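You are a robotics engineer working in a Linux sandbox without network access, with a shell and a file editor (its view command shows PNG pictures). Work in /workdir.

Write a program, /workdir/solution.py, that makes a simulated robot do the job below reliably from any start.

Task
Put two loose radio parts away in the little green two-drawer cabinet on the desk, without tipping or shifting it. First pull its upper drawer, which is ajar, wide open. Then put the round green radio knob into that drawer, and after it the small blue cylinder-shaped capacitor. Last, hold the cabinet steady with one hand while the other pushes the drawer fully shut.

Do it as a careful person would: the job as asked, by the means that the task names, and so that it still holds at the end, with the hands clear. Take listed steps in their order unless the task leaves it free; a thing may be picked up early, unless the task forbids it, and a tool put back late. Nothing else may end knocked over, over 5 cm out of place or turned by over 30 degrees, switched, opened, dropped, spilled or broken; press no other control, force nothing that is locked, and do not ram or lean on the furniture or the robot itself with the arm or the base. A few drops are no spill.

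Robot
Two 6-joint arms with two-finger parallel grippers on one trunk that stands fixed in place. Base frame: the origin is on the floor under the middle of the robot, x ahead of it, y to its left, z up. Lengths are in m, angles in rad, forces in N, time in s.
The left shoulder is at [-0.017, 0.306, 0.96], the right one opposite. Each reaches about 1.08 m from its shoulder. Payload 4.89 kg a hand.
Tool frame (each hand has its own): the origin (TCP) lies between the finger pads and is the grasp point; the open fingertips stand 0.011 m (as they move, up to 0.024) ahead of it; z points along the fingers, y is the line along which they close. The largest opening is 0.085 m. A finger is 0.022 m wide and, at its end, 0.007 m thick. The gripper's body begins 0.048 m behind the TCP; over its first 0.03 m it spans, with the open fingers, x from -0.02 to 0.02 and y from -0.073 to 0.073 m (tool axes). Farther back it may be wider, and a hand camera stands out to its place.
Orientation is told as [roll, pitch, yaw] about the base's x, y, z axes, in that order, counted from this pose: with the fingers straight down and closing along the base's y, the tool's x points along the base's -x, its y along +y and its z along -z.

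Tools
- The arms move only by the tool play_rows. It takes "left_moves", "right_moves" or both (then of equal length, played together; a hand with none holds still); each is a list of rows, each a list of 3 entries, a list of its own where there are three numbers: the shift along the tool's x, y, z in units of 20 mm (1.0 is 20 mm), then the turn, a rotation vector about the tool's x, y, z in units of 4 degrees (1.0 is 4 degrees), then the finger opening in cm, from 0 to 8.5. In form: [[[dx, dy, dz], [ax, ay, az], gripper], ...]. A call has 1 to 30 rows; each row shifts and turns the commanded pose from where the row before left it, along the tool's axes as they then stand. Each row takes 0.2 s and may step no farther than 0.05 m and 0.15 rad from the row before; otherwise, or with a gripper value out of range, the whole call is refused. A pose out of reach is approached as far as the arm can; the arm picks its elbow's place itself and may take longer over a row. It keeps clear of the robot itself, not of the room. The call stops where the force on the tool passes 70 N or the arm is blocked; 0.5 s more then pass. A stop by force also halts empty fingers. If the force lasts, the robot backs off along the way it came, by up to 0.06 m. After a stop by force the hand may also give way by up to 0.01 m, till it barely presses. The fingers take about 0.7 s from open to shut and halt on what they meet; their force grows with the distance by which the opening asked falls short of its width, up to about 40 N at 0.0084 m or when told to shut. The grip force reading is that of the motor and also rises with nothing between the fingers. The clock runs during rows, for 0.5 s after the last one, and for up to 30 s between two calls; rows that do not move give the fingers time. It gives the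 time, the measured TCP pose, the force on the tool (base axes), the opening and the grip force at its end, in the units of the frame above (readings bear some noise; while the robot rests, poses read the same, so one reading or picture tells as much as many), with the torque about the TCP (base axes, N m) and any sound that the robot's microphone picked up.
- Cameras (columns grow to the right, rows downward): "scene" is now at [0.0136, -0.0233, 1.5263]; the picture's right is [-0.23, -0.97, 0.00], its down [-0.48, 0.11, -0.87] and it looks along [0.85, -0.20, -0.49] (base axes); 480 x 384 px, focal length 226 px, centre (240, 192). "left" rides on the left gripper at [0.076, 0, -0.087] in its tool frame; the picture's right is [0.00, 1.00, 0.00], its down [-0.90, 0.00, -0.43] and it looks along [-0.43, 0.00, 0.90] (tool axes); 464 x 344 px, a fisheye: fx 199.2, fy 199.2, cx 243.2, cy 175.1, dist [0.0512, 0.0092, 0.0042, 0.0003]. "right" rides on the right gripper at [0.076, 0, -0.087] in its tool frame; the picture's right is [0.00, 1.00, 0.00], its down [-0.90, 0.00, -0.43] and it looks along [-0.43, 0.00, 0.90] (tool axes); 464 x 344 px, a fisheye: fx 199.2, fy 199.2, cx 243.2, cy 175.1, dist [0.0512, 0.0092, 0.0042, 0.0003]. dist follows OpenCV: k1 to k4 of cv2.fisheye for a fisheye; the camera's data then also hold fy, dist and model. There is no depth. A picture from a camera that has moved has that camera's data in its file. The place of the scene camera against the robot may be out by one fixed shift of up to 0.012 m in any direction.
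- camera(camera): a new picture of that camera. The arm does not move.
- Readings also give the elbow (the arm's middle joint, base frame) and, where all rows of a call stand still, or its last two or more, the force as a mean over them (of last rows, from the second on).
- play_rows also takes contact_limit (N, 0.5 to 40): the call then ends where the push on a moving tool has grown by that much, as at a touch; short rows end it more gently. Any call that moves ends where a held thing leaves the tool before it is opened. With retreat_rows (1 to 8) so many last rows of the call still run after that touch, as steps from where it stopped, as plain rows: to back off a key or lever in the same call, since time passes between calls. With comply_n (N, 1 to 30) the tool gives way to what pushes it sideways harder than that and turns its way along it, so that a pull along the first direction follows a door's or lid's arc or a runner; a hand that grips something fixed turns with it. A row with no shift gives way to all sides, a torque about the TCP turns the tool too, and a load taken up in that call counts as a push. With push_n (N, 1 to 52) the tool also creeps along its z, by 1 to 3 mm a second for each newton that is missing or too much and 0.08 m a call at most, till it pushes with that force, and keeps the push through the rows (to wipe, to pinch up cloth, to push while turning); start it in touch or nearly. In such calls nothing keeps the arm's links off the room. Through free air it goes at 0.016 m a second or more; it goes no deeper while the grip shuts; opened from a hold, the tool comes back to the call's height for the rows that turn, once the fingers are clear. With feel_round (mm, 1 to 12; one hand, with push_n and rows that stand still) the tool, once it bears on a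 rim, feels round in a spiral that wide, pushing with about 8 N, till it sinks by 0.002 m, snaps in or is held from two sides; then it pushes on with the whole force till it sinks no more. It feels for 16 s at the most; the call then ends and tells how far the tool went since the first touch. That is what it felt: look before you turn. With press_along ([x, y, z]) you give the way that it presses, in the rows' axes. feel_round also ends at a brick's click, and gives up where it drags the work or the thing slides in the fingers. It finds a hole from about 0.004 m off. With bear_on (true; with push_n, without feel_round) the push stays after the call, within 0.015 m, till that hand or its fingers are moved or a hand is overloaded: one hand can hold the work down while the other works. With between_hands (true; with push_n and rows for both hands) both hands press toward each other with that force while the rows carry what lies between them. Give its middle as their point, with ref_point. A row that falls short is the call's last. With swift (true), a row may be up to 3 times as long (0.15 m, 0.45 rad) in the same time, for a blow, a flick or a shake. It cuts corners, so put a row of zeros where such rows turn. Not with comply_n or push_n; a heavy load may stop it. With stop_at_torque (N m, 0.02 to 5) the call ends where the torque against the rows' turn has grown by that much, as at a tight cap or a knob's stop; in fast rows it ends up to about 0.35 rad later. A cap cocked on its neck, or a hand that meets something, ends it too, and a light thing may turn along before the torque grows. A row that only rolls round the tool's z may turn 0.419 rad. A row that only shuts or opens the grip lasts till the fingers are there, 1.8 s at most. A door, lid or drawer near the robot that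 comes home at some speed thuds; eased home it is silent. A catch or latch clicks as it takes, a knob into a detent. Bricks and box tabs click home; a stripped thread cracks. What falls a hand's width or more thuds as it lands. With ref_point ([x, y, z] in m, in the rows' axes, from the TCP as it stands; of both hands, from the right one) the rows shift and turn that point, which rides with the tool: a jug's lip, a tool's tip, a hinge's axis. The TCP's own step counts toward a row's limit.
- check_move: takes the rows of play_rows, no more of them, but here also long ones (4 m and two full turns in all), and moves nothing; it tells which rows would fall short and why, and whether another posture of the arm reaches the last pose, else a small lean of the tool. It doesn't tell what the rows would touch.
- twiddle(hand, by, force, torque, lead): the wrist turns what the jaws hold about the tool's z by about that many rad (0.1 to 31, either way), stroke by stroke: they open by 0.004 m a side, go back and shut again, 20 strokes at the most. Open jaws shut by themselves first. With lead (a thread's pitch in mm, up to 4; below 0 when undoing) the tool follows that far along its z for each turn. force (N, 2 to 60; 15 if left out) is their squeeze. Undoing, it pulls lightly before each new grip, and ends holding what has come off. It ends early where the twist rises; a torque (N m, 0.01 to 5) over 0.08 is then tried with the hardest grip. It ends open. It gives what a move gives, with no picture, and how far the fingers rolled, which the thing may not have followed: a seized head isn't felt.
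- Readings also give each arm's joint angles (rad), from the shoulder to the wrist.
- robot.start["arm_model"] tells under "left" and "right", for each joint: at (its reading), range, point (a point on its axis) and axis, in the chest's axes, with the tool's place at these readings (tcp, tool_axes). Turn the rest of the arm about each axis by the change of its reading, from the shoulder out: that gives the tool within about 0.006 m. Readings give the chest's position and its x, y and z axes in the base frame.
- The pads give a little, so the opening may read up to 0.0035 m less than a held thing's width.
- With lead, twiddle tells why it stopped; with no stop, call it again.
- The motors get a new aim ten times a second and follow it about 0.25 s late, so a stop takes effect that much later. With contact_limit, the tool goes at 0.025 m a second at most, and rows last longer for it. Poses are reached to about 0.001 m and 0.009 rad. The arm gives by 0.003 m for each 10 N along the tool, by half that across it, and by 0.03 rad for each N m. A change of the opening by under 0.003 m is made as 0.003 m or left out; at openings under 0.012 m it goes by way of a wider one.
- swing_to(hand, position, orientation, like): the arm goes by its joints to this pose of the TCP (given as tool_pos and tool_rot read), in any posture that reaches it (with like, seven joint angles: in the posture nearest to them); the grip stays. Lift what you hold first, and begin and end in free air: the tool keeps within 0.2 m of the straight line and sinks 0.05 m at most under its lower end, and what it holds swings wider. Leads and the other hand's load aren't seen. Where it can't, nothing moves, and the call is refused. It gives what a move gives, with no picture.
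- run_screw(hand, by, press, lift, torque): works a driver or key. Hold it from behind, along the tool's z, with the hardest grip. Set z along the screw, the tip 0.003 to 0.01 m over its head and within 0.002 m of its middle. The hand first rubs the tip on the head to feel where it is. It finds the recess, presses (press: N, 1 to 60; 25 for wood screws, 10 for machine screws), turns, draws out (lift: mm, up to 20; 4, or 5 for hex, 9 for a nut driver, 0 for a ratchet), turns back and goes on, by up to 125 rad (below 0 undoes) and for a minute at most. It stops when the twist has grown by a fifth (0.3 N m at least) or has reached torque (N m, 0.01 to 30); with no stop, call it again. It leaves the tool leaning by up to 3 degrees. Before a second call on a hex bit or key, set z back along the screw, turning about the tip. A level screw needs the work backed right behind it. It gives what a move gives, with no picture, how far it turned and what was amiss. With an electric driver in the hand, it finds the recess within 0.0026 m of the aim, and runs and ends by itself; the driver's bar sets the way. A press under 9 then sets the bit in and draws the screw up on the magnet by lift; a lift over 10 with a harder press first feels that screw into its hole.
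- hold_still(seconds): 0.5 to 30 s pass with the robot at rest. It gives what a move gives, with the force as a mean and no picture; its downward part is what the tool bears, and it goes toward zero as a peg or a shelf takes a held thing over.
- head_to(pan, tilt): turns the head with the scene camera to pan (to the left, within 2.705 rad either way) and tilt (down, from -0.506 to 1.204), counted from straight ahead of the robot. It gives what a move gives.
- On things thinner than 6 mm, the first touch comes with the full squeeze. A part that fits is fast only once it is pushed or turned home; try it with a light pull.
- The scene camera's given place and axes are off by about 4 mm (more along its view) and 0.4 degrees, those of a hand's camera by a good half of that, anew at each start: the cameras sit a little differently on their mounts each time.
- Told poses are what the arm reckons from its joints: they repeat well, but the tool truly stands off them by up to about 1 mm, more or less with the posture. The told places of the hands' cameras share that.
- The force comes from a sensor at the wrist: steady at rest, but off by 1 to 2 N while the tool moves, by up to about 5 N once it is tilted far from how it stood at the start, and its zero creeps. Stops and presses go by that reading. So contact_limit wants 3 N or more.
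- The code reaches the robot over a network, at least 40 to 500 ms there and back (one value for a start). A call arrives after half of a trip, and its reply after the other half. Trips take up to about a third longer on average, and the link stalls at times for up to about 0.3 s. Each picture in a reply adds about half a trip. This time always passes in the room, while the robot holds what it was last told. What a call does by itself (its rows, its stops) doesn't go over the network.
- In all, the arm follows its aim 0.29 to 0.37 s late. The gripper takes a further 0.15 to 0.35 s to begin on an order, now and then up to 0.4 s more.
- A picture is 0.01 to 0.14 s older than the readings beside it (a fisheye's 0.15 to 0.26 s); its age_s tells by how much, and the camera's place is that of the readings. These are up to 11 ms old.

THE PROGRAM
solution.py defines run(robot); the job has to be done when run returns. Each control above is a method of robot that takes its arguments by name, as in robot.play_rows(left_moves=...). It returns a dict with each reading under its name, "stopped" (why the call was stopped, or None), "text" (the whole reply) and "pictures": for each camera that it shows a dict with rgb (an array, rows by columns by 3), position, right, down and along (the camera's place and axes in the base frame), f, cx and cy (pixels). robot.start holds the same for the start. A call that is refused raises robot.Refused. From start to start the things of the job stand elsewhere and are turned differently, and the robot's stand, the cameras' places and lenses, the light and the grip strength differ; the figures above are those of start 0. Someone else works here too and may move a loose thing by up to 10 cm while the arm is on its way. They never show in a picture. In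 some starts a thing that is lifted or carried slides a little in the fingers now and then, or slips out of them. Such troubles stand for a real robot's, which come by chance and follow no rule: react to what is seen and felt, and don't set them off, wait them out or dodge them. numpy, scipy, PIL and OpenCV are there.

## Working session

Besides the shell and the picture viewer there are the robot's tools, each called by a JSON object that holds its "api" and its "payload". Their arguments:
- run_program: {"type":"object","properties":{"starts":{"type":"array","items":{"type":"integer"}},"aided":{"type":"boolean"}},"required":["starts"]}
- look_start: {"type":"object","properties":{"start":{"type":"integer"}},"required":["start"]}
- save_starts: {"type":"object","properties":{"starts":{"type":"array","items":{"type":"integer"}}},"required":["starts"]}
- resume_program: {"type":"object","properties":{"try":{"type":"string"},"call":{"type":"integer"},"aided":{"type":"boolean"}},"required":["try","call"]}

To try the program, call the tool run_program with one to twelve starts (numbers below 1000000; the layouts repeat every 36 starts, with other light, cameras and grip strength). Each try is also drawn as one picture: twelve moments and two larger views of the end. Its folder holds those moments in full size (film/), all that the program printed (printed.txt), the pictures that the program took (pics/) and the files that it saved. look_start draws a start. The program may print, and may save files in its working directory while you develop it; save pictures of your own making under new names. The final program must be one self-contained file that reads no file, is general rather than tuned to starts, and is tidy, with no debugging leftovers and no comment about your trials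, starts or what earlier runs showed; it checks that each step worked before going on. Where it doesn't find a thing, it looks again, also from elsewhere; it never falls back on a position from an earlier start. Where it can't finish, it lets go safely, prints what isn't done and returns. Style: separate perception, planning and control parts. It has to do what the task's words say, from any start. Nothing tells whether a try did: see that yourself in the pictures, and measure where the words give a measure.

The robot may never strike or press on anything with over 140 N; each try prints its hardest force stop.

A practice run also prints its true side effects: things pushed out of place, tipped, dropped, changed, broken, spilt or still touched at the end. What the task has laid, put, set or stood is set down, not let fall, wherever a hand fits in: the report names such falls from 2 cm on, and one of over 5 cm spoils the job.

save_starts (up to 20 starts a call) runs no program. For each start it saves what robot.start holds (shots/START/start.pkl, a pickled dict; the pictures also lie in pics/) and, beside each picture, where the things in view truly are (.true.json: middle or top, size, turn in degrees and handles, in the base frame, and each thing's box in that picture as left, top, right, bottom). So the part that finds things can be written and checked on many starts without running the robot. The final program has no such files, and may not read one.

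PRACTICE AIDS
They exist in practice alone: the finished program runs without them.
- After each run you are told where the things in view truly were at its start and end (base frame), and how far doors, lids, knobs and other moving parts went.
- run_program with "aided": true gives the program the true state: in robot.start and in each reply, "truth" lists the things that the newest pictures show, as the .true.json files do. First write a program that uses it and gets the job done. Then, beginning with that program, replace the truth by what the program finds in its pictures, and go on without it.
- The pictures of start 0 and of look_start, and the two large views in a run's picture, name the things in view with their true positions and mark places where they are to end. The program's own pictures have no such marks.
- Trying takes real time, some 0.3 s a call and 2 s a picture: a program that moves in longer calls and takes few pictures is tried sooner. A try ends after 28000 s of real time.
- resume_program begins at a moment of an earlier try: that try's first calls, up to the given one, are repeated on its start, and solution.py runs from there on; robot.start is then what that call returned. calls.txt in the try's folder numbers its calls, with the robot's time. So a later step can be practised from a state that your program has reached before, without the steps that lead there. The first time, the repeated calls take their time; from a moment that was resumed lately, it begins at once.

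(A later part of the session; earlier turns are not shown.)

```bash
cd /workdir; sed -n 1050,1560p solution.py
```

```text
        return [raised(over, self.opening, way_out(over, share)), over, touch]

    def checks(self, path, world):
        above, over, touch = path
        boxes = np.r_[world.cabinet.boxes[1:], world.cabinet.slid(TRAVEL).boxes[1:]]
        return [Check(pose, boxes, world.cabinet.body[:1]) for pose in (touch, between(over, above, 0.4), above)]

    def dislike(self, choice, path, joints, world):
        x, y = columns(choice)[3:5]
        inside = np.minimum(HALF_LENGTH - np.abs(x), HALF_WIDTH - np.abs(y))
        return (0.3 * lean(path[2]) ** 2 + 5 * np.exp(-inside / 0.008) + 2 * np.hypot(x - self.aim, y)
                + 30 * self.opening)


class Pull(Motion):
    """Hook one finger behind the drawer's front and draw it out."""

    opening = 0.045
    bounds = (ANY_YAW, (-0.9, 0.9), (-1.0, 1.0), (-0.035, 0.035), (0.180, 0.188), (0.003, 0.016), (0, 1))

    def path(self, choice, world):
        yaw, roll, pitch, across, height, play, share = columns(choice)
        axes, hand, cabinet = orient(yaw, roll, pitch), gripper(self.opening), world.cabinet
        finger = hand.blade & (hand.side > 0)
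        mirror = np.where(axes[..., :1, 1:2] > 0, [1, -1, 1], 1)
        balls = (hand.centres[finger] * mirror) @ np.swapaxes(axes, -1, -2), hand.radii[finger]
        shut = cabinet.pose(touch_front(axes, balls, across, height, 1) + [FRONT_INNER, 0, 0], axes)
        hook = shut.moved((cabinet.slide - play[..., None]) * cabinet.outward)
        pulled = shut.moved((TRAVEL - 0.003) * cabinet.outward)
        free = pulled.moved(-play[..., None] * cabinet.outward)
        up = way_out(hook, share)
        return [raised(hook, self.opening, up), hook, pulled, free, raised(free, self.opening, up)]

    def checks(self, path, world):
        above, hook, pulled, _, away = path
        ajar, wide = world.cabinet, world.cabinet.slid(TRAVEL - 0.003)
        rest = np.r_[wide.body, wide.walls[:2], wide.handles]
        way_in = [Check(between(hook, above, share), ajar.boxes) for share in (0, 0.15, 0.3, 1)]
        return [*way_in, Check(pulled, rest, wide.front), Check(away, wide.boxes)]

    def dislike(self, choice, path, joints, world):
        yaw, roll, pitch, across, height, _, _ = columns(choice)
        return (np.cos(yaw) ** 2 + roll ** 2 + 0.5 * pitch ** 2 + 8 * np.abs(across)
                + 1.5 * ((height - 0.180) / 0.008) ** 2 + blindness(path[0], world.cabinet.landmarks))


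class Push(Touch):
    """Push the drawer's front in, to a given slide."""

    bounds = (ANY_YAW, (-1.3, 1.3), (-1.4, 1.4), (-0.054, 0.054), (0.160, 0.187))

    def __init__(self, opening, slide):
        super().__init__(opening)
        self.slide = slide

    def contact(self, choice, border=0.0):
        """The tool's pose, in the cabinet's frame, with the fingers against the shut drawer."""
        yaw, roll, pitch, across, height = columns(choice)
        axes, hand, tips = orient(yaw, roll, pitch), gripper(self.opening), self.touching()
        balls = hand.centres[tips] @ np.swapaxes(axes, -1, -2), hand.radii[tips]
        return Pose(touch_front(axes, balls, across, height, -1, border) + [FRONT_OUTER, 0, 0], axes)

    def path(self, choice, world):
        cabinet = world.cabinet
        shut = cabinet.pose(*self.contact(choice))
        before, home, free = (shut.moved(out * cabinet.outward)
                              for out in (cabinet.slide + 0.014, self.slide, self.slide + 0.014))
        return [raised(before, self.opening), before, home, free, raised(free, self.opening)]

    def checks(self, path, world):
        above, before, home, _, away = path
        now, then = world.cabinet, world.cabinet.slid(self.slide)
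        return [Check(above, now.boxes), Check(before, now.boxes), Check(between(before, above, 0.4), now.boxes),
                Check(home, then.handles, np.r_[then.front, then.body]),
                Check(home.moved(0.002 * now.outward), then.body), Check(away, then.boxes)]

    def dislike(self, choice, path, joints, world):
        back = np.maximum(path[1].axes[..., 2] @ world.cabinet.outward + 0.2, 0)
        across, height = columns(choice)[3:]
        # How much farther the hand would go, were it to slide off an edge of the front.
        slip = (self.contact(choice, -0.003).point - self.contact(choice, 0.005).point)[..., 0]
        return (0.3 * lean(path[1]) ** 2 + 2 * back ** 2 + 1200 * across ** 2 + 1000 * slip
                + 20 * np.abs(height - 0.172) + 30 * self.opening + blindness(path[0], world.cabinet.landmarks))


class Drag(Touch):
    """Set a fingertip on a part and draw it nearer. The arm is at full stretch, so this is laid out in its joints."""

    RISES, STAGES, least_margin = (0.016, 0.05, 0.13, TRAVEL_HEIGHT), (0.0, 0.25, 0.5, 0.75, 1.0), 0.15

    def __init__(self, opening, part, arm, over):
        super().__init__(opening)
        self.part, self.arm, self.over = part, arm, over
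        self.heading = np.arctan2(*(part.centre - arm.base)[1::-1])
        self.bounds = ((-1.2, 1.2), (0.0, 1.5), ANY_YAW, (0, 0.006), (0, 1), (-0.15, 0.15), (0, 0.9), (-1.0, 1.0))

    def course(self, choice):
        """The first touch, and the pose as a function of the drag's stage (0 to 1) and the height over the part."""
        aside, slant, spin, short, _, *changes = columns(choice)
        axes = Rotation.from_euler("ZYZ", np.stack([self.heading + aside, -slant, spin], -1)).as_matrix() * [-1, 1, -1]
        top, tip = self.part.top, self.tip(axes)
        touch = self.resting_on(self.part.centre * [1, 1, 0] + top * UP - short[..., None] * level(self.heading), axes)
        joints, change = self.arm.inverse(touch, self.over)[0], np.stack(changes, -1) @ np.eye(6)[[0, 2, 3]]
        return touch, lambda stage, rise: self.arm.hoist(joints + stage * change, tip, top + rise)

    def path(self, choice, world):
        touch, pose = self.course(choice)
        return [*(pose(choice[..., 4:5] * rise / TRAVEL_HEIGHT, rise) for rise in self.RISES[::-1]), touch,
                *(pose(stage, 0) for stage in self.STAGES[1:]), *(pose(1, rise) for rise in self.RISES)]

    def checks(self, path, world):
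        return [Check(pose, world.cabinet.boxes) for pose in path]

    def trail(self, path):
        """The places that the part goes through."""
        tips = np.array([pose.carry(self.tip(path[4].axes)[..., None, :])[..., 0, :] for pose in path[4:9]])
        return self.part.centre + tips[1:] - tips[0]

    def dislike(self, choice, path, joints, world):
        trail = self.trail(path)
        room = np.minimum(box_distance(world.desk.to_local(trail), KEEP_OUT),
                          box_distance(world.cabinet.to_local(trail), world.cabinet.body))
        far, length = (np.linalg.norm(trail[-1] - point, axis=-1) for point in (self.arm.base, self.part.centre))
        return (2000 * np.maximum(self.part.bulk + 0.005 - room, 0).sum(0) + 60 * np.maximum(far - 0.89, 0) + 8 * length
                + 40 * np.maximum(0.09 - room[-1], 0) + 1e5 * choice[..., 3] ** 2 + 40 * self.opening + 3 * self.over
                + blindness(path[2], self.part.centre[None]) + self_hiding(path[2], self.part.centre, self.opening))


class Grasp(Motion):
    """Take a part between the finger pads, closing across its axis. A wider hand may stand off it and sweep it in."""

    OPENINGS = (0.054, 0.082)

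    def __init__(self, part, opening):
        self.part, self.opening = part, opening
        play = opening / 2 - 0.021
        self.bounds = (ANY_YAW, (-0.2, 0.2), (-1.3, 1.3), (-0.008, 0.008), (-play, play), (0, 1), (0.05, 0.22))

    def path(self, choice, world):
        yaw, roll, pitch, aside, off, share, back = columns(choice)
        part, axes, tip = self.part, orient(yaw, roll, pitch), fingertip(self.part.kind.grip_width)
        height = part.foot + (0.004 if part.lying else part.kind.tip_height) + 0.012 * np.abs(roll)
        height = height + tip * np.cos(pitch) + 0.011 * np.abs(np.sin(pitch))
        pads = (tip - 0.011) * axes[..., 2] + aside[..., None] * axes[..., 0] + off[..., None] * axes[..., 1]
        take = Pose((part.centre - pads) * [1, 1, 0] + height[..., None] * UP, axes)
        out = way_out(take, share)
        near, clear = take.moved(0.05 * out), take.moved(back[..., None] * out)
        return [raised(clear, self.opening), clear, near, take]

    def checks(self, path, world):
        above, clear, near, take = path
        poses = [take, between(take, near, 0.5), near, between(near, clear, 0.5),
                 *(between(clear, above, share) for share in (0.3, 0.65, 1))]
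        return [Check(pose, world.cabinet.boxes) for pose in poses]

    def dislike(self, choice, path, joints, world):
        roll, pitch, aside, off, share, back = columns(choice)[1:]
        part, take = self.part, path[3]
        askew = 30 * part.lying * (take.axes[..., 1] @ part.axis) ** 2
        sight = [blindness(pose, part.centre[None], world.cabinet.sheets, world.cabinet) for pose in (path[0], path[2])]
        # Where the first finger meets the part, and how far under its top.
        half, (_, tilt, down) = np.abs(off) + part.kind.grip_width / 2, columns(take.axes[..., 2, :])
        tip = take.point[..., 2] + np.sign(off) * half * tilt + fingertip(2 * half) * down
        bite = part.top - tip + 0.008 * np.abs(np.sin(pitch))
        return (pitch ** 2 + askew + 10 * np.abs(roll) + 200 * np.abs(aside) + 80 * np.abs(off)
                + 5000 * np.maximum(0.004 - bite, 0) + 0.2 * (1 - share) + 0.5 * back + 0.2 * sight[0] + sight[1])

    def held_part(self, take):
        """The part in the tool's frame, once the fingers have centred it."""
        return Part(self.part.kind, (self.part.centre - take.point) @ take.axes * [1, 0, 1], self.part.axis @ take.axes)


class SetDown(Motion):
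    """Lower a held part onto the drawer's floor, or onto the desk near a given place.

    Where room is reserved for another part, it keeps off that room and off the drawer's middle.
    """

    def __init__(self, held, width, place=None, reserved=None):
        self.held, self.width, self.place, self.reserved = held, width, place, reserved
        self.opening = width + RELEASE
        area = ((0.095, 0.18), (-0.035, 0.035)) if place is None else ((-0.005, 0.005), (-0.005, 0.005))
        self.bounds = (ANY_YAW, (-0.6, 0.6), (-1.3, 1.3), *area, (0, 1))

    def path(self, choice, world):
        yaw, roll, pitch, x, y, share = columns(choice)
        frame, floor = (world.cabinet, TRAY_FLOOR) if self.place is None else (Frame(*self.place[:2], 0.0), 0.0)
        axes = orient(yaw, roll, pitch)
        centre = axes @ self.held.centre
        under = np.minimum(centre[..., 2] - self.held.depth((axes @ self.held.axis)[..., 2]),
                           lowest(Pose(np.zeros_like(centre), axes), self.width))
        down = frame.pose(np.stack([x - centre[..., 0], y - centre[..., 1], floor - under], -1), axes)
        above = raised(down, self.opening, way_out(down, share))
        return [above, down, above]

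    def checks(self, path, world):
        cabinet = world.cabinet
        boxes = np.r_[cabinet.body, cabinet.front, cabinet.walls] if self.place is None else cabinet.boxes
        return [Check(between(path[1], path[0], share), boxes) for share in (0, 0.1, 0.2, 0.35, 0.55, 1)]

    def dislike(self, choice, path, joints, world):
        rests = np.array(self.held.kind.rests)
        tilts = np.arcsin(np.clip(path[1].turn(self.held.axis)[..., 2:], -1, 1)) - np.arcsin(rests)
        cost = (2 * tilts ** 2 + 0.8 * (rests != rests[0])).min(-1) + 0.2 * lean(path[1]) ** 2
        if self.place is not None:
            return cost
        cabinet = world.cabinet
        x, y = columns(choice)[3:5]
        cost += 300 * np.maximum(x - (FRONT_INNER + cabinet.slide - 0.018), 0)
        if self.reserved:
            gap = ball_gap((path[1].carry(self.held.centre[None]), [self.held.bulk]), self.reserved)
            off_middle = np.hypot(x - FRONT_INNER - cabinet.slide / 2, y)
            cost += 100 * np.maximum(0.01 - gap, 0) + 4 * np.exp(-(off_middle / 0.018) ** 2)
        return cost + 0.5 * blindness(path[0], cabinet.landmarks)

    def room(self, down):
        """The balls that the hand and its part take up at the end."""
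        hand = gripper(self.opening)
        return down.carry(np.r_[hand.centres, [self.held.centre]]), np.r_[hand.radii, self.held.bulk]


def arm_travel(a, b):
    """Roughly how far the arm's outer parts go between two sets of joints."""
    return np.linalg.norm((a - b) * [0.8, 0.8, 0.5, 0.3, 0.25, 0.1], axis=-1)


def respace(way, count):
    """Evenly spaced sets of joints along a way."""
    done = np.r_[0, np.cumsum(arm_travel(way[1:], way[:-1]))]
    return np.stack([np.interp(np.linspace(0, done[-1], count), done, joint) for joint in way.T], -1)


def find_way(start, goal, clear, rng):
    """A way through clear sets of joints, or None. Trees of straight legs grow from both ends until they meet."""
    if clear(np.linspace(start, goal, 80)).all():
        return np.array([start, goal])
    trees = [[[start]], [[goal]]]
    for _ in range(8):
        stops = start + rng.uniform(-0.3, 1.3, (240, 6)).clip(0, 1) * (goal - start)
        reach = rng.uniform(0, 1, (240, 1)) ** 2
        stops += reach * rng.normal([0, -0.8, 0.8, 0, 0, 0], [0.4, 0.3, 0.4, 0.6, 0.5, 0.8], (240, 6))
        stops, reached = stops[clear(stops)], []
        for tree in trees:
            ends = np.array([branch[-1] for branch in tree])
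            nearest = arm_travel(stops[:, None], ends).argmin(1)
            free = clear(np.linspace(ends[nearest], stops, 30)).all(0)
            reached.append({i: [*tree[nearest[i]], stops[i]] for i in np.flatnonzero(free)})
            tree += reached[-1].values()
        ways = [np.array(branch + reached[1][i][-2::-1]) for i, branch in reached[0].items() if i in reached[1]]
        for way in sorted(ways, key=lambda way: arm_travel(way[1:], way[:-1]).sum())[:5]:
            if clear(respace(way, 200)).all():
                return tighten(respace(way, 90), clear)
    return None


def tighten(way, clear):
    """Pull a way taut and round its corners, as far as it stays clear."""
    for span in np.repeat([12, 6, 3, 1], 8):
        ends = np.arange(1, span + 1)[:, None]
        padded = np.r_[way[0] - (way[1] - way[0]) * ends[::-1], way, way[-1] + (way[-1] - way[-2]) * ends]
        step = (padded[:-2 * span] + padded[2 * span:] - 2 * way) / 4
        blocked = np.r_[0, np.flatnonzero(~clear(way + step)), len(way) - 1]
        freedom = ramp(np.abs(np.arange(len(way))[:, None] - blocked).min(1), 0, 2 * span)
        way = way + freedom[:, None] * step
    return way


def strain(margins):
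    """A cost that rises steeply as a margin (1: as much as wanted) runs out."""
    return 10 * (np.exp(-3 * np.maximum(margins, 0)) - 3 * np.minimum(margins, 0)).sum(-1)


class Planner:
    """Chooses, for a motion, the numbers that keep an arm in reach and clear of everything."""

    def __init__(self, arms, world, rng):
        self.arms, self.world, self.rng = arms, world, rng

    def margins(self, hand, joints, spare, check, motion, other):
        """Each clearance at a pose, as a share of what is wanted. other is the other arm, as balls."""
        arm, world, shape = self.arms[hand], self.world, gripper(motion.opening)
        _, (links, thick) = arm.forward(joints)
        centres, radii, blade = shape.centres, shape.radii, motion.touching()
        if motion.held:
            centres, radii = join_balls([(centres, radii), (motion.held.centre[None], [motion.held.bulk])])
            blade = np.r_[blade, True]
        balls, rough = check.pose.carry(centres), (check.pose.carry(shape.rough_centres), shape.rough_radii)
        busy = motion.held or motion.part
        parts = [(part.centre[None], [part.bulk]) for kind, part in world.parts.items()
                 if not busy or kind is not busy.kind]

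        def gap(frame, boxes, points, sizes):
            return (box_distance(frame.to_local(points), boxes) - sizes).min(-1)

        return np.stack([
            np.where(spare > 0, (joints[..., 2] - 0.02) / 0.17, spare / 0.004),
            arm.room(joints),
            gap(world.desk, KEEP_OUT, links, thick) / 0.03,
            gap(world.desk, KEEP_OUT, balls, radii) / 0.015,
            ((links[..., 2] - thick).min(-1) - DESK_HEIGHT) / 0.03,
            ((balls[..., 2] - radii)[..., ~blade].min(-1) - DESK_HEIGHT) / 0.01,
            gap(world.cabinet, np.r_[check.solid, check.touched], links, thick) / 0.012,
            np.minimum(gap(world.cabinet, check.solid, balls, radii),
                       gap(world.cabinet, check.touched, balls[..., ~blade, :], radii[~blade])) / 0.005,
            ball_gap((balls, radii), join_balls(parts)) / 0.005 if parts else np.full_like(spare, 9),
            ball_gap(rough, (links[..., :18, :], thick[:18])) / 0.02,
            ball_gap(join_balls([(links, thick), rough]), other) / 0.03], -1)

    def rate(self, hand, motion, choice, other):
        """The cost and the least margin of a choice, or of many."""
        path = motion.path(choice, self.world)
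        checks = motion.checks(path, self.world)
        postures = [self.arms[hand].inverse(check.pose, motion.over) for check in checks]
        margins = np.min([self.margins(hand, *posture, check, motion, other)
                          for posture, check in zip(postures, checks)], 0)
        return strain(margins) + motion.dislike(choice, path, postures[0][0], self.world), margins.min(-1)

    def plan(self, hand, motion, other):
        """The best plan found; where room is tight the search goes on for longer."""
        plans = []
        for count, rounds in ((800, 14), (2000, 20), (2000, 20)):
            choice, _ = search(lambda trials: self.rate(hand, motion, trials, other)[0], *np.transpose(motion.bounds),
                               self.rng, count, rounds)
            plans.append(Plan(hand, motion, choice, *self.rate(hand, motion, choice, other)))
            best = min(plans, key=lambda plan: plan.cost)
            if not -1.5 < best.margin < 0.8:
                break
        return best

    def adapt(self, plan, other):
        """The plan changed a little, to suit a newer finding."""
        (low, high), (hand, motion, choice) = np.transpose(plan.motion.bounds), plan[:3]
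        low, high = np.clip(choice + np.outer([-0.02, 0.02], high - low), low, high)
        choice, _ = search(lambda trials: self.rate(hand, motion, trials, other)[0], low, high, self.rng, 400, 8)
        return Plan(hand, motion, choice, *self.rate(hand, motion, choice, other))

    def swept(self, plan):
        """The room that an arm takes up during a plan, as balls."""
        arm, path = self.arms[plan.hand], plan.motion.path(plan.choice, self.world)
        poses = path + [between(a, b, 0.5) for a, b in zip(path, path[1:])]
        centres, radii = join_balls([arm.balls(arm.inverse(pose)[0], plan.motion.opening, rough=True)
                                     for pose in poses])
        _, kept = np.unique(np.round(np.c_[centres / 0.025, radii / 0.01]), axis=0, return_index=True)
        return centres[kept], radii[kept]

    def plan_any(self, hand, motions, other):
        """The best plan among several motions; later ones are tried only while the earlier ones come out poorly."""
        plans = []
        for motion in motions:
            if all(plan.cost > 4 for plan in plans):
                plans.append(self.plan(hand, motion, other))
        return min(plans, key=lambda plan: plan.cost)

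    def plan_pair(self, works, aim):
        """Plans (hold, work): one hand holds the cabinet near x = aim, the other does one of these motions. Or None."""
        nobody = np.full((1, 3), 9.0), np.zeros(1)
        holds, pairs = [Hold(opening, aim) for opening in Touch.OPENINGS], []
        alone = [(self.plan_any(OTHER[hand], holds, nobody), self.plan_any(hand, works, nobody)) for hand in HANDS]
        for plans in sorted(alone, key=lambda plans: sum(plan.cost for plan in plans)):
            for first, second in (plans, plans[::-1]):
                if min(first.margin, second.margin) < LEAST_MARGIN or any(
                        a.cost + b.cost < first.cost + second.cost + 0.7 for a, b in pairs):
                    continue
                for _ in range(2):
                    first, second = self.plan(second.hand, second.motion, self.swept(first)), first
                if min(first.margin, second.margin) >= LEAST_MARGIN:
                    pairs.append((first, second) if first.motion in holds else (second, first))
        return min(pairs, key=lambda pair: pair[0].cost + pair[1].cost, default=None)

    def route(self, hand, start, goal, motion, other):
        """Poses that lead from one set of joints to another above the cabinet's top, or None."""
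        arm, boxes = self.arms[hand], self.world.cabinet.boxes

        def margins(joints):
            pose, _ = arm.forward(joints)
            height = (lowest(pose, motion.opening) - DESK_HEIGHT - CABINET_TOP) / 0.025
            found = self.margins(hand, joints, np.ones_like(height), Check(pose, boxes), motion, other)
            return np.concatenate([found, height[..., None]], -1)

        for ample, slack in ((1.4, 0.1), (0.9, 0.25)):
            wanted = np.minimum(margins(np.array([start, goal])).min(0), ample) - slack
            way = find_way(start, goal, lambda joints: (margins(joints) >= wanted).all(-1), self.rng)
            if way is not None:
                return [Pose(*pose) for pose in zip(*arm.forward(respace(way, 400))[0])]
        return None
# ======================================================================================
# Control
# ======================================================================================

ROW_SHIFT, ROW_TURN, MOST_ROWS = 0.02, np.radians(4), 30
BUMP = 6.0             # a push on the hand that ends a move near things
TOUCH = 3.5            # a push that counts as having touched, in slow moves
HOLD_FORCE = 22.0
DRAG_DEPTH = 0.0045    # how far a dragging fingertip is sent past its first touch; the arm's give makes the force


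def turn_between(a, b):
    return Rotation.from_matrix(a.axes.T @ b.axes).as_rotvec()


class Body:
    """The robot: its latest readings, what it holds, its cameras, and the moves of one hand at a time."""

    def __init__(self, robot):
        self.robot, self.reading = robot, robot.start
        chest = np.array(robot.start["chest position"])
        self.arms = {hand: Arm(robot.start["arm_model"][hand], chest) for hand in HANDS}
        self.orders, self.held = dict.fromkeys(HANDS, FULLY_OPEN), dict.fromkeys(HANDS)
        self.mounts = {camera: np.zeros(6) for camera in (*HANDS, "scene")}

    def pose(self, hand):
        turn = Rotation.from_euler("xyz", self.reading[f"{hand}_tool_rot"]).as_matrix()
        return Pose(np.array(self.reading[f"{hand}_tool_pos"]), turn * [-1, 1, -1])

    def joints(self, hand):
        return np.delete(self.reading[f"{hand}_joint angles"], 2)

    def width(self, hand):
        return round(float(np.clip(self.reading[f"{hand}_width"], 0, FULLY_OPEN)), 3)

    def force(self, hand):
        return np.array(self.reading.get(f"{hand}_mean force", self.reading[f"{hand}_force"]))

    def balls(self, hand, rough=True):
        """The arm and what it holds, as balls."""
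        balls, held = self.arms[hand].balls(self.joints(hand), self.width(hand), rough), self.held[hand]
        return join_balls([balls, (self.pose(hand).carry(held.centre[None]), [held.bulk + 0.004])]) if held else balls

    def view(self, camera, picture=None):
        picture = picture or self.robot.camera(camera=camera)["pictures"][camera]
        balls = join_balls([self.balls(hand, rough=False) for hand in HANDS])
        return View(picture, balls).remounted(self.mounts[camera])

    def turn_head(self, pan, tilt):
        self.reading = self.robot.head_to(pan=pan, tilt=tilt)

    def swing(self, hand, joints):
        """Go by the joints, which may change the arm's posture."""
        pose, _ = self.arms[hand].forward(joints)
        orientation = Rotation.from_matrix(pose.axes * [-1, 1, -1]).as_euler("xyz")
        try:
            self.reading = self.robot.swing_to(hand=hand, position=pose.point.tolist(),
                                               orientation=orientation.tolist(), like=np.insert(joints, 2, 0).tolist())
        except self.robot.Refused as refusal:
            raise Trouble(f"a swing was refused: {refusal}") from None
        if arm_travel(self.joints(hand), joints) > 0.1:
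            raise Trouble(f"the {hand} arm did not swing as it should")

    def play(self, hand, poses, rest=0, **options):
        """Go through these poses, one row each, then rest for some rows. Gives why it stopped, or None."""
        poses = [self.pose(hand), *poses]
        poses += poses[-1:] * rest
        rows = [[((b.point - a.point) @ a.axes / ROW_SHIFT).tolist(), (turn_between(a, b) / ROW_TURN).tolist(),
                 100 * self.orders[hand]] for a, b in zip(poses, poses[1:])]
        for first in range(0, len(rows), MOST_ROWS):
            try:
                self.reading = self.robot.play_rows(**{f"{hand}_moves": rows[first:first + MOST_ROWS]}, **options)
            except self.robot.Refused as refusal:
                raise Trouble(f"a move was refused: {refusal}") from None
            if self.reading["stopped"]:
                return self.reading["stopped"]
        return None

    def follow(self, hand, poses):
        """Go along a finely sampled path in free air, speeding up and slowing down gently."""
        steps = [max(np.linalg.norm(b.point - a.point) / 0.035, np.linalg.norm(turn_between(a, b)) / 0.11)
                 for a, b in zip(poses, poses[1:])]
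        done = np.cumsum([0, *steps])
        pace = np.minimum(np.bartlett(int(done[-1]) + 6)[1:-1] * (done[-1] + 5) / 6, 1)
        marks = np.searchsorted(done, np.cumsum(pace) / pace.sum() * done[-1]).clip(0, len(poses) - 1)
        return self.play(hand, [poses[mark] for mark in marks], rest=2)

    def line(self, hand, goal, step=0.02, **options):
        """Go straight to a pose, by about this much in a row."""
        start = self.pose(hand)
        shift, turn = goal.point - start.point, turn_between(start, goal)
        count = int(max(np.linalg.norm(shift) / step, np.linalg.norm(turn) / 0.1)) + 1
        poses = [Pose(start.point + share * shift, start.axes @ Rotation.from_rotvec(share * turn).as_matrix())
                 for share in np.linspace(0, 1, count + 1)[1:]]
        return self.play(hand, poses, **options)

    def miss(self, hand, goal):
        return np.linalg.norm(goal.point - self.pose(hand).point)

    def trim(self, hand, goal):
        """Take out what is left of an error, and check that the hand is there."""
        if self.miss(hand, goal) > 0.001:
            self.line(hand, goal, rest=2, contact_limit=BUMP)
        if self.miss(hand, goal) > 0.004:
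            raise Trouble(f"the {hand} hand did not get to its place")

    def grip(self, hand, opening, rest=5):
        self.orders[hand] = opening
        self.play(hand, [], rest)

    def bear_down(self, hand):
        """Press straight down, and go on doing so until this hand next moves."""
        self.play(hand, [], 10, push_n=HOLD_FORCE, press_along=(-UP @ self.pose(hand).axes).tolist(), bear_on=True)


class Pilot:
    """Takes the hands along planned ways, and remembers how to get them out again."""

    def __init__(self, body, planner):
        self.body, self.planner = body, planner
        self.rests = {hand: body.joints(hand) for hand in HANDS}
        self.ways_out = {hand: [] for hand in HANDS}

    def plan(self, hand, *motions):
        """A plan for this hand with the other one at rest; None if there is no room for it."""
        other = self.body.arms[OTHER[hand]].balls(self.rests[OTHER[hand]], FULLY_OPEN, rough=True)
```

```bash
cd /workdir; sed -n 1560,2069p solution.py
```

```text
        other = self.body.arms[OTHER[hand]].balls(self.rests[OTHER[hand]], FULLY_OPEN, rough=True)
        plan = self.planner.plan_any(hand, motions, other)
        return plan if plan.margin >= plan.motion.least_margin else None

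    def path(self, plan):
        return plan.motion.path(plan.choice, self.planner.world)

    def check_hold(self, hand):
        if self.body.held[hand] and not 0.008 < self.body.width(hand) < 0.034:
            kind, self.body.held[hand] = self.body.held[hand].kind, None
            self.planner.world.lose(kind)
            raise Trouble(f"the {kind.name} is not in the fingers")

    def travel(self, hand, joints, opening=FULLY_OPEN):
        """Go to these joint angles above the cabinet's top; an empty hand takes the opening on the way."""
        body, over = self.body, self.body.arms[hand].is_over(joints)
        self.back_out(hand)
        if over != body.arms[hand].is_over(body.joints(hand)):
            self.turn_over(hand, over)
        if not body.held[hand]:
            body.orders[hand] = opening
        if np.abs(joints - body.joints(hand)).max() < 0.01:
            return body.grip(hand, body.orders[hand])
        carry = Carry(body.width(hand), body.held[hand])
        poses = self.planner.route(hand, body.joints(hand), joints, carry, body.balls(OTHER[hand]))
        if poses is None:
            raise Trouble(f"there is no clear way for the {hand} arm")
        stopped = body.follow(hand, poses)
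        if stopped:
            body.grip(hand, body.orders[hand])
        self.check_hold(hand)
        if stopped or body.miss(hand, poses[-1]) > 0.01:
            raise Trouble(f"the {hand} arm was stopped on its way: {stopped}")

    def turn_over(self, hand, over):
        """Swing the arm over or back, high up and to its own side. Only short swings keep to the way that is meant."""
        first, *others = respace(Arm.TURNING_OVER, 30)[::1 if over else -1]
        self.travel(hand, first, self.body.orders[hand])
        for joints in others:
            self.body.swing(hand, joints)

    def rest(self, hand):
        if np.abs(self.rests[hand] - self.body.joints(hand)).max() > 0.05:
            self.travel(hand, self.rests[hand])

    def begin(self, *plans):
        """Go to where the plans begin, one hand after the other; the second hand makes way first."""
        self.rest(OTHER[plans[0].hand])
        for plan in plans:
            joints, _ = self.body.arms[plan.hand].inverse(self.path(plan)[0], plan.motion.over)
            self.travel(plan.hand, joints, plan.motion.opening)

    def advance(self, hand, goal, step=0.02, limit=BUMP):
        """Go straight on among things until the goal or a touch. Gives whether something was touched."""
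        self.ways_out[hand].append(self.body.pose(hand))
        stopped = self.body.line(hand, goal, step, rest=2, contact_limit=limit)
        if stopped and self.body.held[hand]:
            self.body.grip(hand, 0.0)
        self.check_hold(hand)
        return bool(stopped)

    def reach(self, hand, goal):
        """Go straight to a goal that should be free."""
        if self.advance(hand, goal):
            raise Trouble(f"the {hand} hand met something on its way in")
        self.body.trim(hand, goal)

    def back_out(self, hand):
        """Go back up the way the hand came."""
        while self.ways_out[hand]:
            goal = self.ways_out[hand].pop()
            if self.body.line(hand, goal, 0.012):
                self.body.grip(hand, self.body.orders[hand])
                self.body.line(hand, goal, 0.012, contact_limit=2 * BUMP)
        self.check_hold(hand)


# ======================================================================================
# The job
# ======================================================================================

ATTEMPTS = 8
WIDE_OPEN, SHUT = TRAVEL - 0.012, 0.004


def survey(body, rng):
    """Find the desk and, roughly, the cabinet; look around with the head if the first pictures don't show them."""
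    views = [body.view(camera, picture) for camera, picture in body.robot.start["pictures"].items()]
    for pan in (0.0, -0.6, 0.6, -1.2, 1.2, None):
        desk = find_desk(views, rng)
        place = spot_cabinet(views, desk) if desk else None
        if place is not None:
            return World(desk, Cabinet(*place[:2], 0.0, AJAR))
        if pan is not None:
            body.turn_head(pan, 0.6)
            views.append(body.view("scene"))
    raise Trouble("the desk or the cabinet is nowhere to be seen")


class Job:
    """The steps of the task. Each checks its result and raises Trouble if it is to be tried again."""

    def __init__(self, robot):
        self.rng, self.body = np.random.default_rng(0), Body(robot)
        self.world = survey(self.body, self.rng)
        self.planner = Planner(self.body.arms, self.world, self.rng)
        self.pilot = Pilot(self.body, self.planner)
        self.scout = self.hands_by_nearness(self.world.cabinet.origin)[0]
        self.last_seen = {kind: self.world.desk.to_base([0.2, 0.05, 0]) for kind in KINDS}
        self.drawer_unchecked = False

    def hands_by_nearness(self, point):
        return sorted(HANDS, key=lambda hand: np.linalg.norm(point - self.body.arms[hand].base))

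    def loose(self):
        held = [part.kind for part in self.body.held.values() if part]
        return [kind for kind in KINDS if kind not in self.world.stored and kind not in held]

    # ---- looking ----

    def look(self, hands, motion):
        for hand in hands:
            plan = self.pilot.plan(hand, motion)
            if plan:
                self.pilot.begin(plan)
                return self.body.view(hand)
        raise Trouble("no hand can look there")

    def measure_cabinet(self, spins=(-0.8, 0.8), mount_spread=KNOWN_MOUNT):
        """Look at the cabinet from above with the hand turned in several ways, and fit it to all those views."""
        world, views = self.world, []
        for spin in spins * 4:
            view = self.look([self.scout], Look(world.cabinet.middle, spin))
            found, agreement = locate_cabinet(view, world.cabinet, mount_spread, self.rng)
            if agreement < 0.55:
                continue
            views = [*views, view] if found.offset_from(world.cabinet) < 0.025 else [view]
            world.move_cabinet(found)
            if len(views) >= len(spins):
                found, mount, agreement = fit_cabinet(views[-len(spins):], found, mount_spread)
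                if agreement > 0.62:
                    world.move_cabinet(found)
                    self.body.mounts[self.scout] += mount
                    self.drawer_unchecked = False
                    views = [view.remounted(mount) for view in views]
                    for view in views:
                        world.note(view, self.loose())
                    return views
        raise Trouble("the cabinet cannot be made out")

    def confirm_cabinet(self, hand):
        """Check from where the hand is that the cabinet still stands where it was measured; else measure it anew."""
        before, view = self.world.cabinet, self.body.view(hand)
        start = before if hand == self.scout else settle_cabinet(view, before, self.rng)
        found, _, agreement = fit_cabinet([view], start)
        if agreement > 0.6 and found.slid(before.slide).offset_from(before) < (0.006 if hand == self.scout else 0.015):
            return True
        self.measure_cabinet()
        if self.world.cabinet.offset_from(before) > 0.004:
            raise Trouble("the cabinet has been moved")
        return False

    def approach(self, *plans):
        """Bring the hands to where their plans at the cabinet begin, and make sure that it has not moved meanwhile."""
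        self.pilot.begin(*plans)
        if not self.confirm_cabinet(plans[-1].hand):
            self.pilot.begin(*plans)

    def sight(self, kind, place):
        """Look at a place, from two sides if need be. Gives whether the part is there."""
        world, view = self.world, None
        for _ in range(2):
            world.forget(kind)
            view = self.look(self.hands_by_nearness(place), Look(place, earlier=view))
            world.note(view, self.loose())
            if kind in world.parts and np.linalg.norm(world.parts[kind].centre - place) < 0.04:
                self.last_seen[kind] = world.parts[kind].centre
                world.refit(kind, view, self.last_seen[kind], self.rng)
                return True
            if world.trust.get(kind, 0) > 0.6:
                break
        return False

    def search_on(self, kind):
        """Look at the nearest place that has not been seen yet; when there is none, begin anew."""
        world = self.world
        places = world.unseen_places(kind)
        if not len(places):
            world.lookalikes[kind] = np.zeros((0, 3))
            world.lose(kind)
            self.measure_cabinet()
            return
        place = places[np.linalg.norm(places - self.last_seen[kind], axis=1).argmin()]
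        world.unseen[kind] &= np.linalg.norm(world.places - place, axis=1) > 0.035
        world.note(self.look(self.hands_by_nearness(place), Look(place)), self.loose())

    def find(self, kind):
        """Look at where a part was seen, and search for it if it is not there."""
        world = self.world
        if kind in world.handled and kind not in world.parts:  # it may have fallen into the drawer
            place = world.cabinet.to_base([FRONT_INNER + world.cabinet.slide / 2, 0, TRAY_FLOOR])
            world.note(self.look(self.hands_by_nearness(place), Look(place)), self.loose())
        for _ in range(20):
            if kind not in world.parts:
                self.search_on(kind)
            elif self.sight(kind, world.parts[kind].centre):
                return
        raise Trouble(f"the {kind.name} is nowhere to be seen")

    def inspect(self, plan):
        """Take a last, close look at the part that a plan is about to touch. Gives the plan adapted to it."""
        world, expected, view = self.world, plan.motion.part, self.body.view(plan.hand)
        kind = expected.kind
        spots = [place for _, place in spot_parts(view, kind, world.desk, world.cabinet)
                 if np.linalg.norm(place - expected.centre) < 0.02]
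        if spots:
            if world.refit(kind, view, spots[0], self.rng) < 0.3:
                world.lookalikes[kind] = np.r_[world.lookalikes[kind], spots[:1]]
                world.lose(kind)
                raise Trouble(f"that is not the {kind.name}")
        elif not view.hidden(expected.centre[None])[0]:
            world.lose(kind)
            world.note(view, self.loose())
            raise Trouble(f"the {kind.name} is no longer where it was")
        part = plan.motion.part = world.parts[kind]
        plan = self.planner.adapt(plan, self.body.balls(OTHER[plan.hand]))
        closing = self.body.pose(plan.hand).axes[:, 1]
        askew = isinstance(plan.motion, Grasp) and part.lying and abs(part.axis @ closing) > 0.3
        if askew or plan.margin < plan.motion.least_margin / 2:
            raise Trouble(f"the {kind.name} has to be taken another way")
        world.handle(kind)
        return plan

    # ---- the drawer ----

    def hold_cabinet(self, hold):
        _, over, touch = self.pilot.path(hold)
        self.pilot.reach(hold.hand, over)
        free = self.body.force(hold.hand)
        if not self.pilot.advance(hold.hand, touch.moved(-0.006 * UP), 0.001, TOUCH):
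            raise Trouble("the holding hand did not meet the cabinet")
        self.body.bear_down(hold.hand)
        if (self.body.force(hold.hand) - free)[2] < HOLD_FORCE / 3:
            raise Trouble("the holding hand does not bear on the cabinet")

    def ready_pair(self, pair):
        """Bring both hands over their places and have the holding one bear down on the cabinet."""
        hold, work = pair
        self.approach(*sorted(pair, key=lambda plan: plan.hand == self.scout))
        self.hold_cabinet(hold)
        if not self.confirm_cabinet(work.hand):
            self.pilot.begin(*pair)
            self.hold_cabinet(hold)

    def release_pair(self, pair, slide):
        self.world.move_cabinet(self.world.cabinet.slid(slide))
        for plan in pair[::-1]:
            self.pilot.back_out(plan.hand)
        self.measure_cabinet()

    def pull_drawer(self):
        """Pull the drawer wide open, with the other hand steadying the cabinet if it can reach."""
        pilot, cabinet = self.pilot, self.world.cabinet
        plans = self.planner.plan_pair([Pull()], -0.025)
        if plans:
            self.ready_pair(plans)
        else:
            plans = (pilot.plan(self.scout, Pull()),)
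            if plans[0] is None:
                raise Trouble("no hand can get behind the drawer's front")
            self.approach(*plans)
        hand = plans[-1].hand
        above, hook, pulled, free, away = pilot.path(plans[-1])
        self.drawer_unchecked = True
        pilot.reach(hand, between(hook, above, 0.7))
        pilot.reach(hand, hook)
        self.body.line(hand, pulled, 0.003, rest=2, contact_limit=22)
        short = (pulled.point - self.body.pose(hand).point) @ cabinet.outward
        pilot.ways_out[hand] = [pose.moved(-short * cabinet.outward) for pose in (away, free)]
        self.release_pair(plans, max(TRAVEL - 0.003 - short, cabinet.slide))
        if self.world.cabinet.slide < WIDE_OPEN:
            raise Trouble("the drawer is not wide open yet")

    def push_drawer(self, slide):
        """Push the drawer in to this slide while the other hand holds the cabinet. Gives whether it came home."""
        pilot, body, cabinet = self.pilot, self.body, self.world.cabinet
        pair = self.planner.plan_pair([Push(opening, slide) for opening in Touch.OPENINGS], 0.025)
        if pair is None:
            raise Trouble("the hands cannot hold the cabinet and push its drawer at once")
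        self.ready_pair(pair)
        hand = pair[1].hand
        _, before, home, free, away = pilot.path(pair[1])
        self.drawer_unchecked = True
        pilot.reach(hand, before)
        stopped = body.line(hand, home.moved(0.005 * cabinet.outward), 0.004, rest=2, contact_limit=22)
        if not stopped and slide == 0:
            stopped = body.line(hand, home.moved(-0.011 * cabinet.outward), 0.0005, rest=2, contact_limit=4.5)
        short = (body.pose(hand).point - home.point) @ cabinet.outward
        pilot.ways_out[hand] = [pose.moved(max(short, 0) * cabinet.outward) for pose in (away, free)]
        self.release_pair(pair, np.clip(slide + short, 0, max(cabinet.slide, 0)))
        return bool(stopped) and short < 0.004

    # ---- the parts ----

    def plan_grasps(self, kind, slide):
        """A grasp for each hand that can take the part with the drawer this far out, the best first."""
        with self.world.supposing(slide):
            grasps = [[Grasp(self.world.parts[kind], opening) for opening in Grasp.OPENINGS] for _ in HANDS]
            plans = [self.pilot.plan(hand, *motions) for hand, motions in zip(HANDS, grasps)]
        return sorted(filter(None, plans), key=lambda plan: plan.cost + 1.5 * (plan.hand != self.scout))

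    def plan_drag(self, kind, slide):
        """A plan to draw a part nearer with the drawer this far out, or None."""
        part = self.world.parts[kind]
        hand = self.hands_by_nearness(part.centre)[0]
        postures = (False, True) if hand == "right" else (False,)  # only the right arm has room to turn over
        drags = [Drag(opening, part, self.body.arms[hand], over) for over in postures for opening in Touch.OPENINGS]
        with self.world.supposing(slide):
            return self.pilot.plan(hand, *drags)

    def plan_last_part(self):
        """Looking ahead: the best way for either hand to stand the capacitor in the open drawer, or None."""
        motion = SetDown(Part(CAPACITOR, 0.02 * UP, -UP), CAPACITOR.grip_width)
        with self.world.supposing(max(self.world.cabinet.slide, WIDE_OPEN)):
            plans = [self.pilot.plan(hand, motion) for hand in HANDS]
        return min(filter(None, plans), key=lambda plan: plan.cost, default=None)

    def plan_stowing(self, hand, held):
        """A plan to set a held part down in the drawer; the knob leaves room for the capacitor."""
        last = self.plan_last_part() if held.kind is KNOB else None
        reserved = last and last.motion.room(self.pilot.path(last)[1])
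        return self.pilot.plan(hand, SetDown(held, self.body.width(hand), reserved=reserved))

    def leads_to_drawer(self, grasp):
        held = grasp.motion.held_part(self.pilot.path(grasp)[-1])
        return self.pilot.plan(grasp.hand, SetDown(held, held.kind.grip_width)) is not None

    def draw_near(self, plan):
        """Set a fingertip on a part and slide it over the desk."""
        pilot, body, hand = self.pilot, self.body, plan.hand
        pilot.begin(plan)
        for pose in pilot.path(plan)[1:3]:
            pilot.reach(hand, pose)
        plan = self.inspect(plan)
        path, (touch, course) = pilot.path(plan), plan.motion.course(plan.choice)
        pilot.reach(hand, path[3])
        if not pilot.advance(hand, course(0, -0.011), 0.001, TOUCH):
            raise Trouble(f"the fingertip missed the {plan.motion.part.kind.name}")
        rise, stages = (body.pose(hand).point - touch.point)[2] - DRAG_DEPTH, np.linspace(0, 1, MOST_ROWS)
        body.play(hand, [course(stage, rise) for stage in stages], contact_limit=25)
        reached = min(stages, key=lambda stage: body.miss(hand, course(stage, rise)))
        pilot.ways_out[hand] = [course(reached, height) for height in Drag.RISES[::-1]]
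        self.world.put(plan.motion.part._replace(centre=plan.motion.trail(path)[-1]), 0.5)
        pilot.back_out(hand)

    def fetch(self, kind):
        """Find a part, and draw it nearer while no hand can take it. Gives the grasps, the best first."""
        for drags_left in (3, 2, 1, 0):
            self.find(kind)
            cabinet = self.world.cabinet
            if cabinet.holds(self.world.parts[kind].centre):
                return []
            plans = self.plan_grasps(kind, cabinet.slide)
            drag = drags_left and not plans and self.plan_drag(kind, cabinet.slide)
            if not drag:
                return plans
            self.draw_near(drag)

    def pick_up(self, plan):
        pilot, hand = self.pilot, plan.hand
        pilot.begin(plan)
        _, clear, near, _ = pilot.path(plan)
        pilot.reach(hand, clear)
        pilot.reach(hand, near)
        plan = self.inspect(plan)
        _, _, near, take = pilot.path(plan)
        pilot.reach(hand, between(take, near, 0.7))
        if pilot.advance(hand, take, 0.003):
            if self.body.miss(hand, take) > 0.012:
                raise Trouble("the fingers met something on the way down")
            self.body.line(hand, self.body.pose(hand).moved(0.004 * UP))
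        self.body.grip(hand, 0.0, 8)
        self.body.held[hand] = plan.motion.held_part(self.body.pose(hand))
        self.world.lose(plan.motion.part.kind)
        pilot.check_hold(hand)
        pilot.back_out(hand)

    def set_down(self, plan):
        """Lower the held part until it touches, and let go. Gives where it then is."""
        pilot, body, hand = self.pilot, self.body, plan.hand
        above, down, _ = pilot.path(plan)
        body.trim(hand, above)
        touched = (pilot.advance(hand, between(down, above, 0.011 / (above.point - down.point)[2]), 0.004)
                   or pilot.advance(hand, down.moved(-0.011 * UP), 0.0008, TOUCH))
        if not touched or body.miss(hand, down) > 0.016:
            self.measure_cabinet()
            raise Trouble("the part did not touch down where it should")
        held, pose, body.held[hand] = body.held[hand], body.pose(hand), None
        body.grip(hand, body.width(hand) + RELEASE, 6)
        pilot.back_out(hand)
        return Part(held.kind, pose.carry(held.centre[None])[0], pose.turn(held.axis))

    def set_aside(self, hand):
        """Put the held part on a free place of the desk, handy for the hand that best reaches into the drawer."""
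        held, last = self.body.held[hand], self.plan_last_part()
        places = self.world.free_places(held.kind)
        far = np.maximum(np.linalg.norm(places - self.body.arms[last.hand if last else self.scout].base, axis=1), 0.8)
        for place in places[np.argsort(3 * far + np.linalg.norm(places - self.last_seen[held.kind], axis=1))][:24:3]:
            plan = self.pilot.plan(hand, SetDown(held, self.body.width(hand), place))
            if plan:
                self.pilot.begin(plan)
                return self.world.put(self.set_down(plan))
        raise Trouble(f"there is no free place for the {held.kind.name}")

    def clear_the_way(self):
        """Before the drawer comes out, move such parts aside as could hardly be taken afterwards."""
        def later(kind):
            return min((plan.cost for plan in self.plan_grasps(kind, TRAVEL)), default=np.inf)

        for kind in self.loose():
            if kind not in self.world.parts or later(kind) > 3:
                plans = self.fetch(kind)
                if plans and later(kind) > max(3, plans[0].cost + 2):
                    self.pick_up(plans[0])
                    self.set_aside(plans[0].hand)

    # ---- the steps ----

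    def study_cabinet(self):
        views = self.measure_cabinet((-1.9, 0.0, 1.9), LOOSE_MOUNT)
        self.world.desk = align_desk(views, self.world.desk, self.world.cabinet, self.rng)

    def check_drawer(self):
        if self.drawer_unchecked:
            self.measure_cabinet()

    def open_drawer(self):
        self.check_drawer()
        if self.world.cabinet.slide < WIDE_OPEN:
            self.let_go()
            self.clear_the_way()
            self.pull_drawer()

    def put_away(self, kind):
        world = self.world
        self.open_drawer()
        if kind in self.loose():
            plans = self.fetch(kind)
            if world.cabinet.holds(world.parts[kind].centre):
                return world.stored.add(kind)
            if not plans:
                if self.plan_grasps(kind, AJAR) or self.plan_drag(kind, AJAR):
                    self.push_drawer(AJAR)
                raise Trouble(f"the {kind.name} cannot be taken with the drawer open")
            self.pick_up(next(filter(self.leads_to_drawer, plans[:-1]), plans[-1]))
        hand = next(hand for hand in HANDS if self.body.held[hand])
        plan = self.plan_stowing(hand, self.body.held[hand])
        if plan is None:
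            self.set_aside(hand)
            raise Trouble(f"the {kind.name} has to be taken anew to get into the drawer")
        self.approach(plan)
        felt = self.set_down(plan)
        if not self.sight(kind, felt.centre) and world.trust.get(kind, 0) < 0.6:
            world.put(felt)
        if not world.cabinet.holds(world.parts[kind].centre):
            raise Trouble(f"the {kind.name} is not in the drawer")
        world.stored.add(kind)

    def shut_drawer(self):
        self.check_drawer()
        if not self.push_drawer(0.0) or self.world.cabinet.slide > SHUT:
            raise Trouble("the drawer is not fully shut yet")

    def let_go(self):
        for hand in HANDS:
            if self.body.held[hand]:
                self.set_aside(hand)

    def withdraw(self):
        for hand in self.rng.permutation(HANDS):
            self.pilot.rest(str(hand))

    def attempt(self, step):
        """Try a step until it works, backing the hands out after each trouble. Gives whether it did."""
        for _ in range(ATTEMPTS):
            try:
                for hand in HANDS:
                    self.pilot.back_out(hand)
                step()
                return True
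            except Trouble as trouble:
                print(f"Trying again: {trouble}.")
        return False


def run(robot):
    try:
        job = Job(robot)
    except Trouble as trouble:
        print(f"Nothing is done: {trouble}.")
        return
    steps = {"measure the cabinet": job.study_cabinet,
             "open the drawer": job.open_drawer,
             "put the knob in": lambda: job.put_away(KNOB),
             "put the capacitor in": lambda: job.put_away(CAPACITOR),
             "shut the drawer": job.shut_drawer}
    ending = {"set down what is held": job.let_go, "take the hands clear": job.withdraw}
    left = list(dropwhile(lambda name: job.attempt(steps[name]), steps))
    left += [name for name, step in ending.items() if not job.attempt(step)]
    print("Not done: " + ", ".join(left) + "." if left else "Done: both parts are in the drawer, and it is shut.")
```

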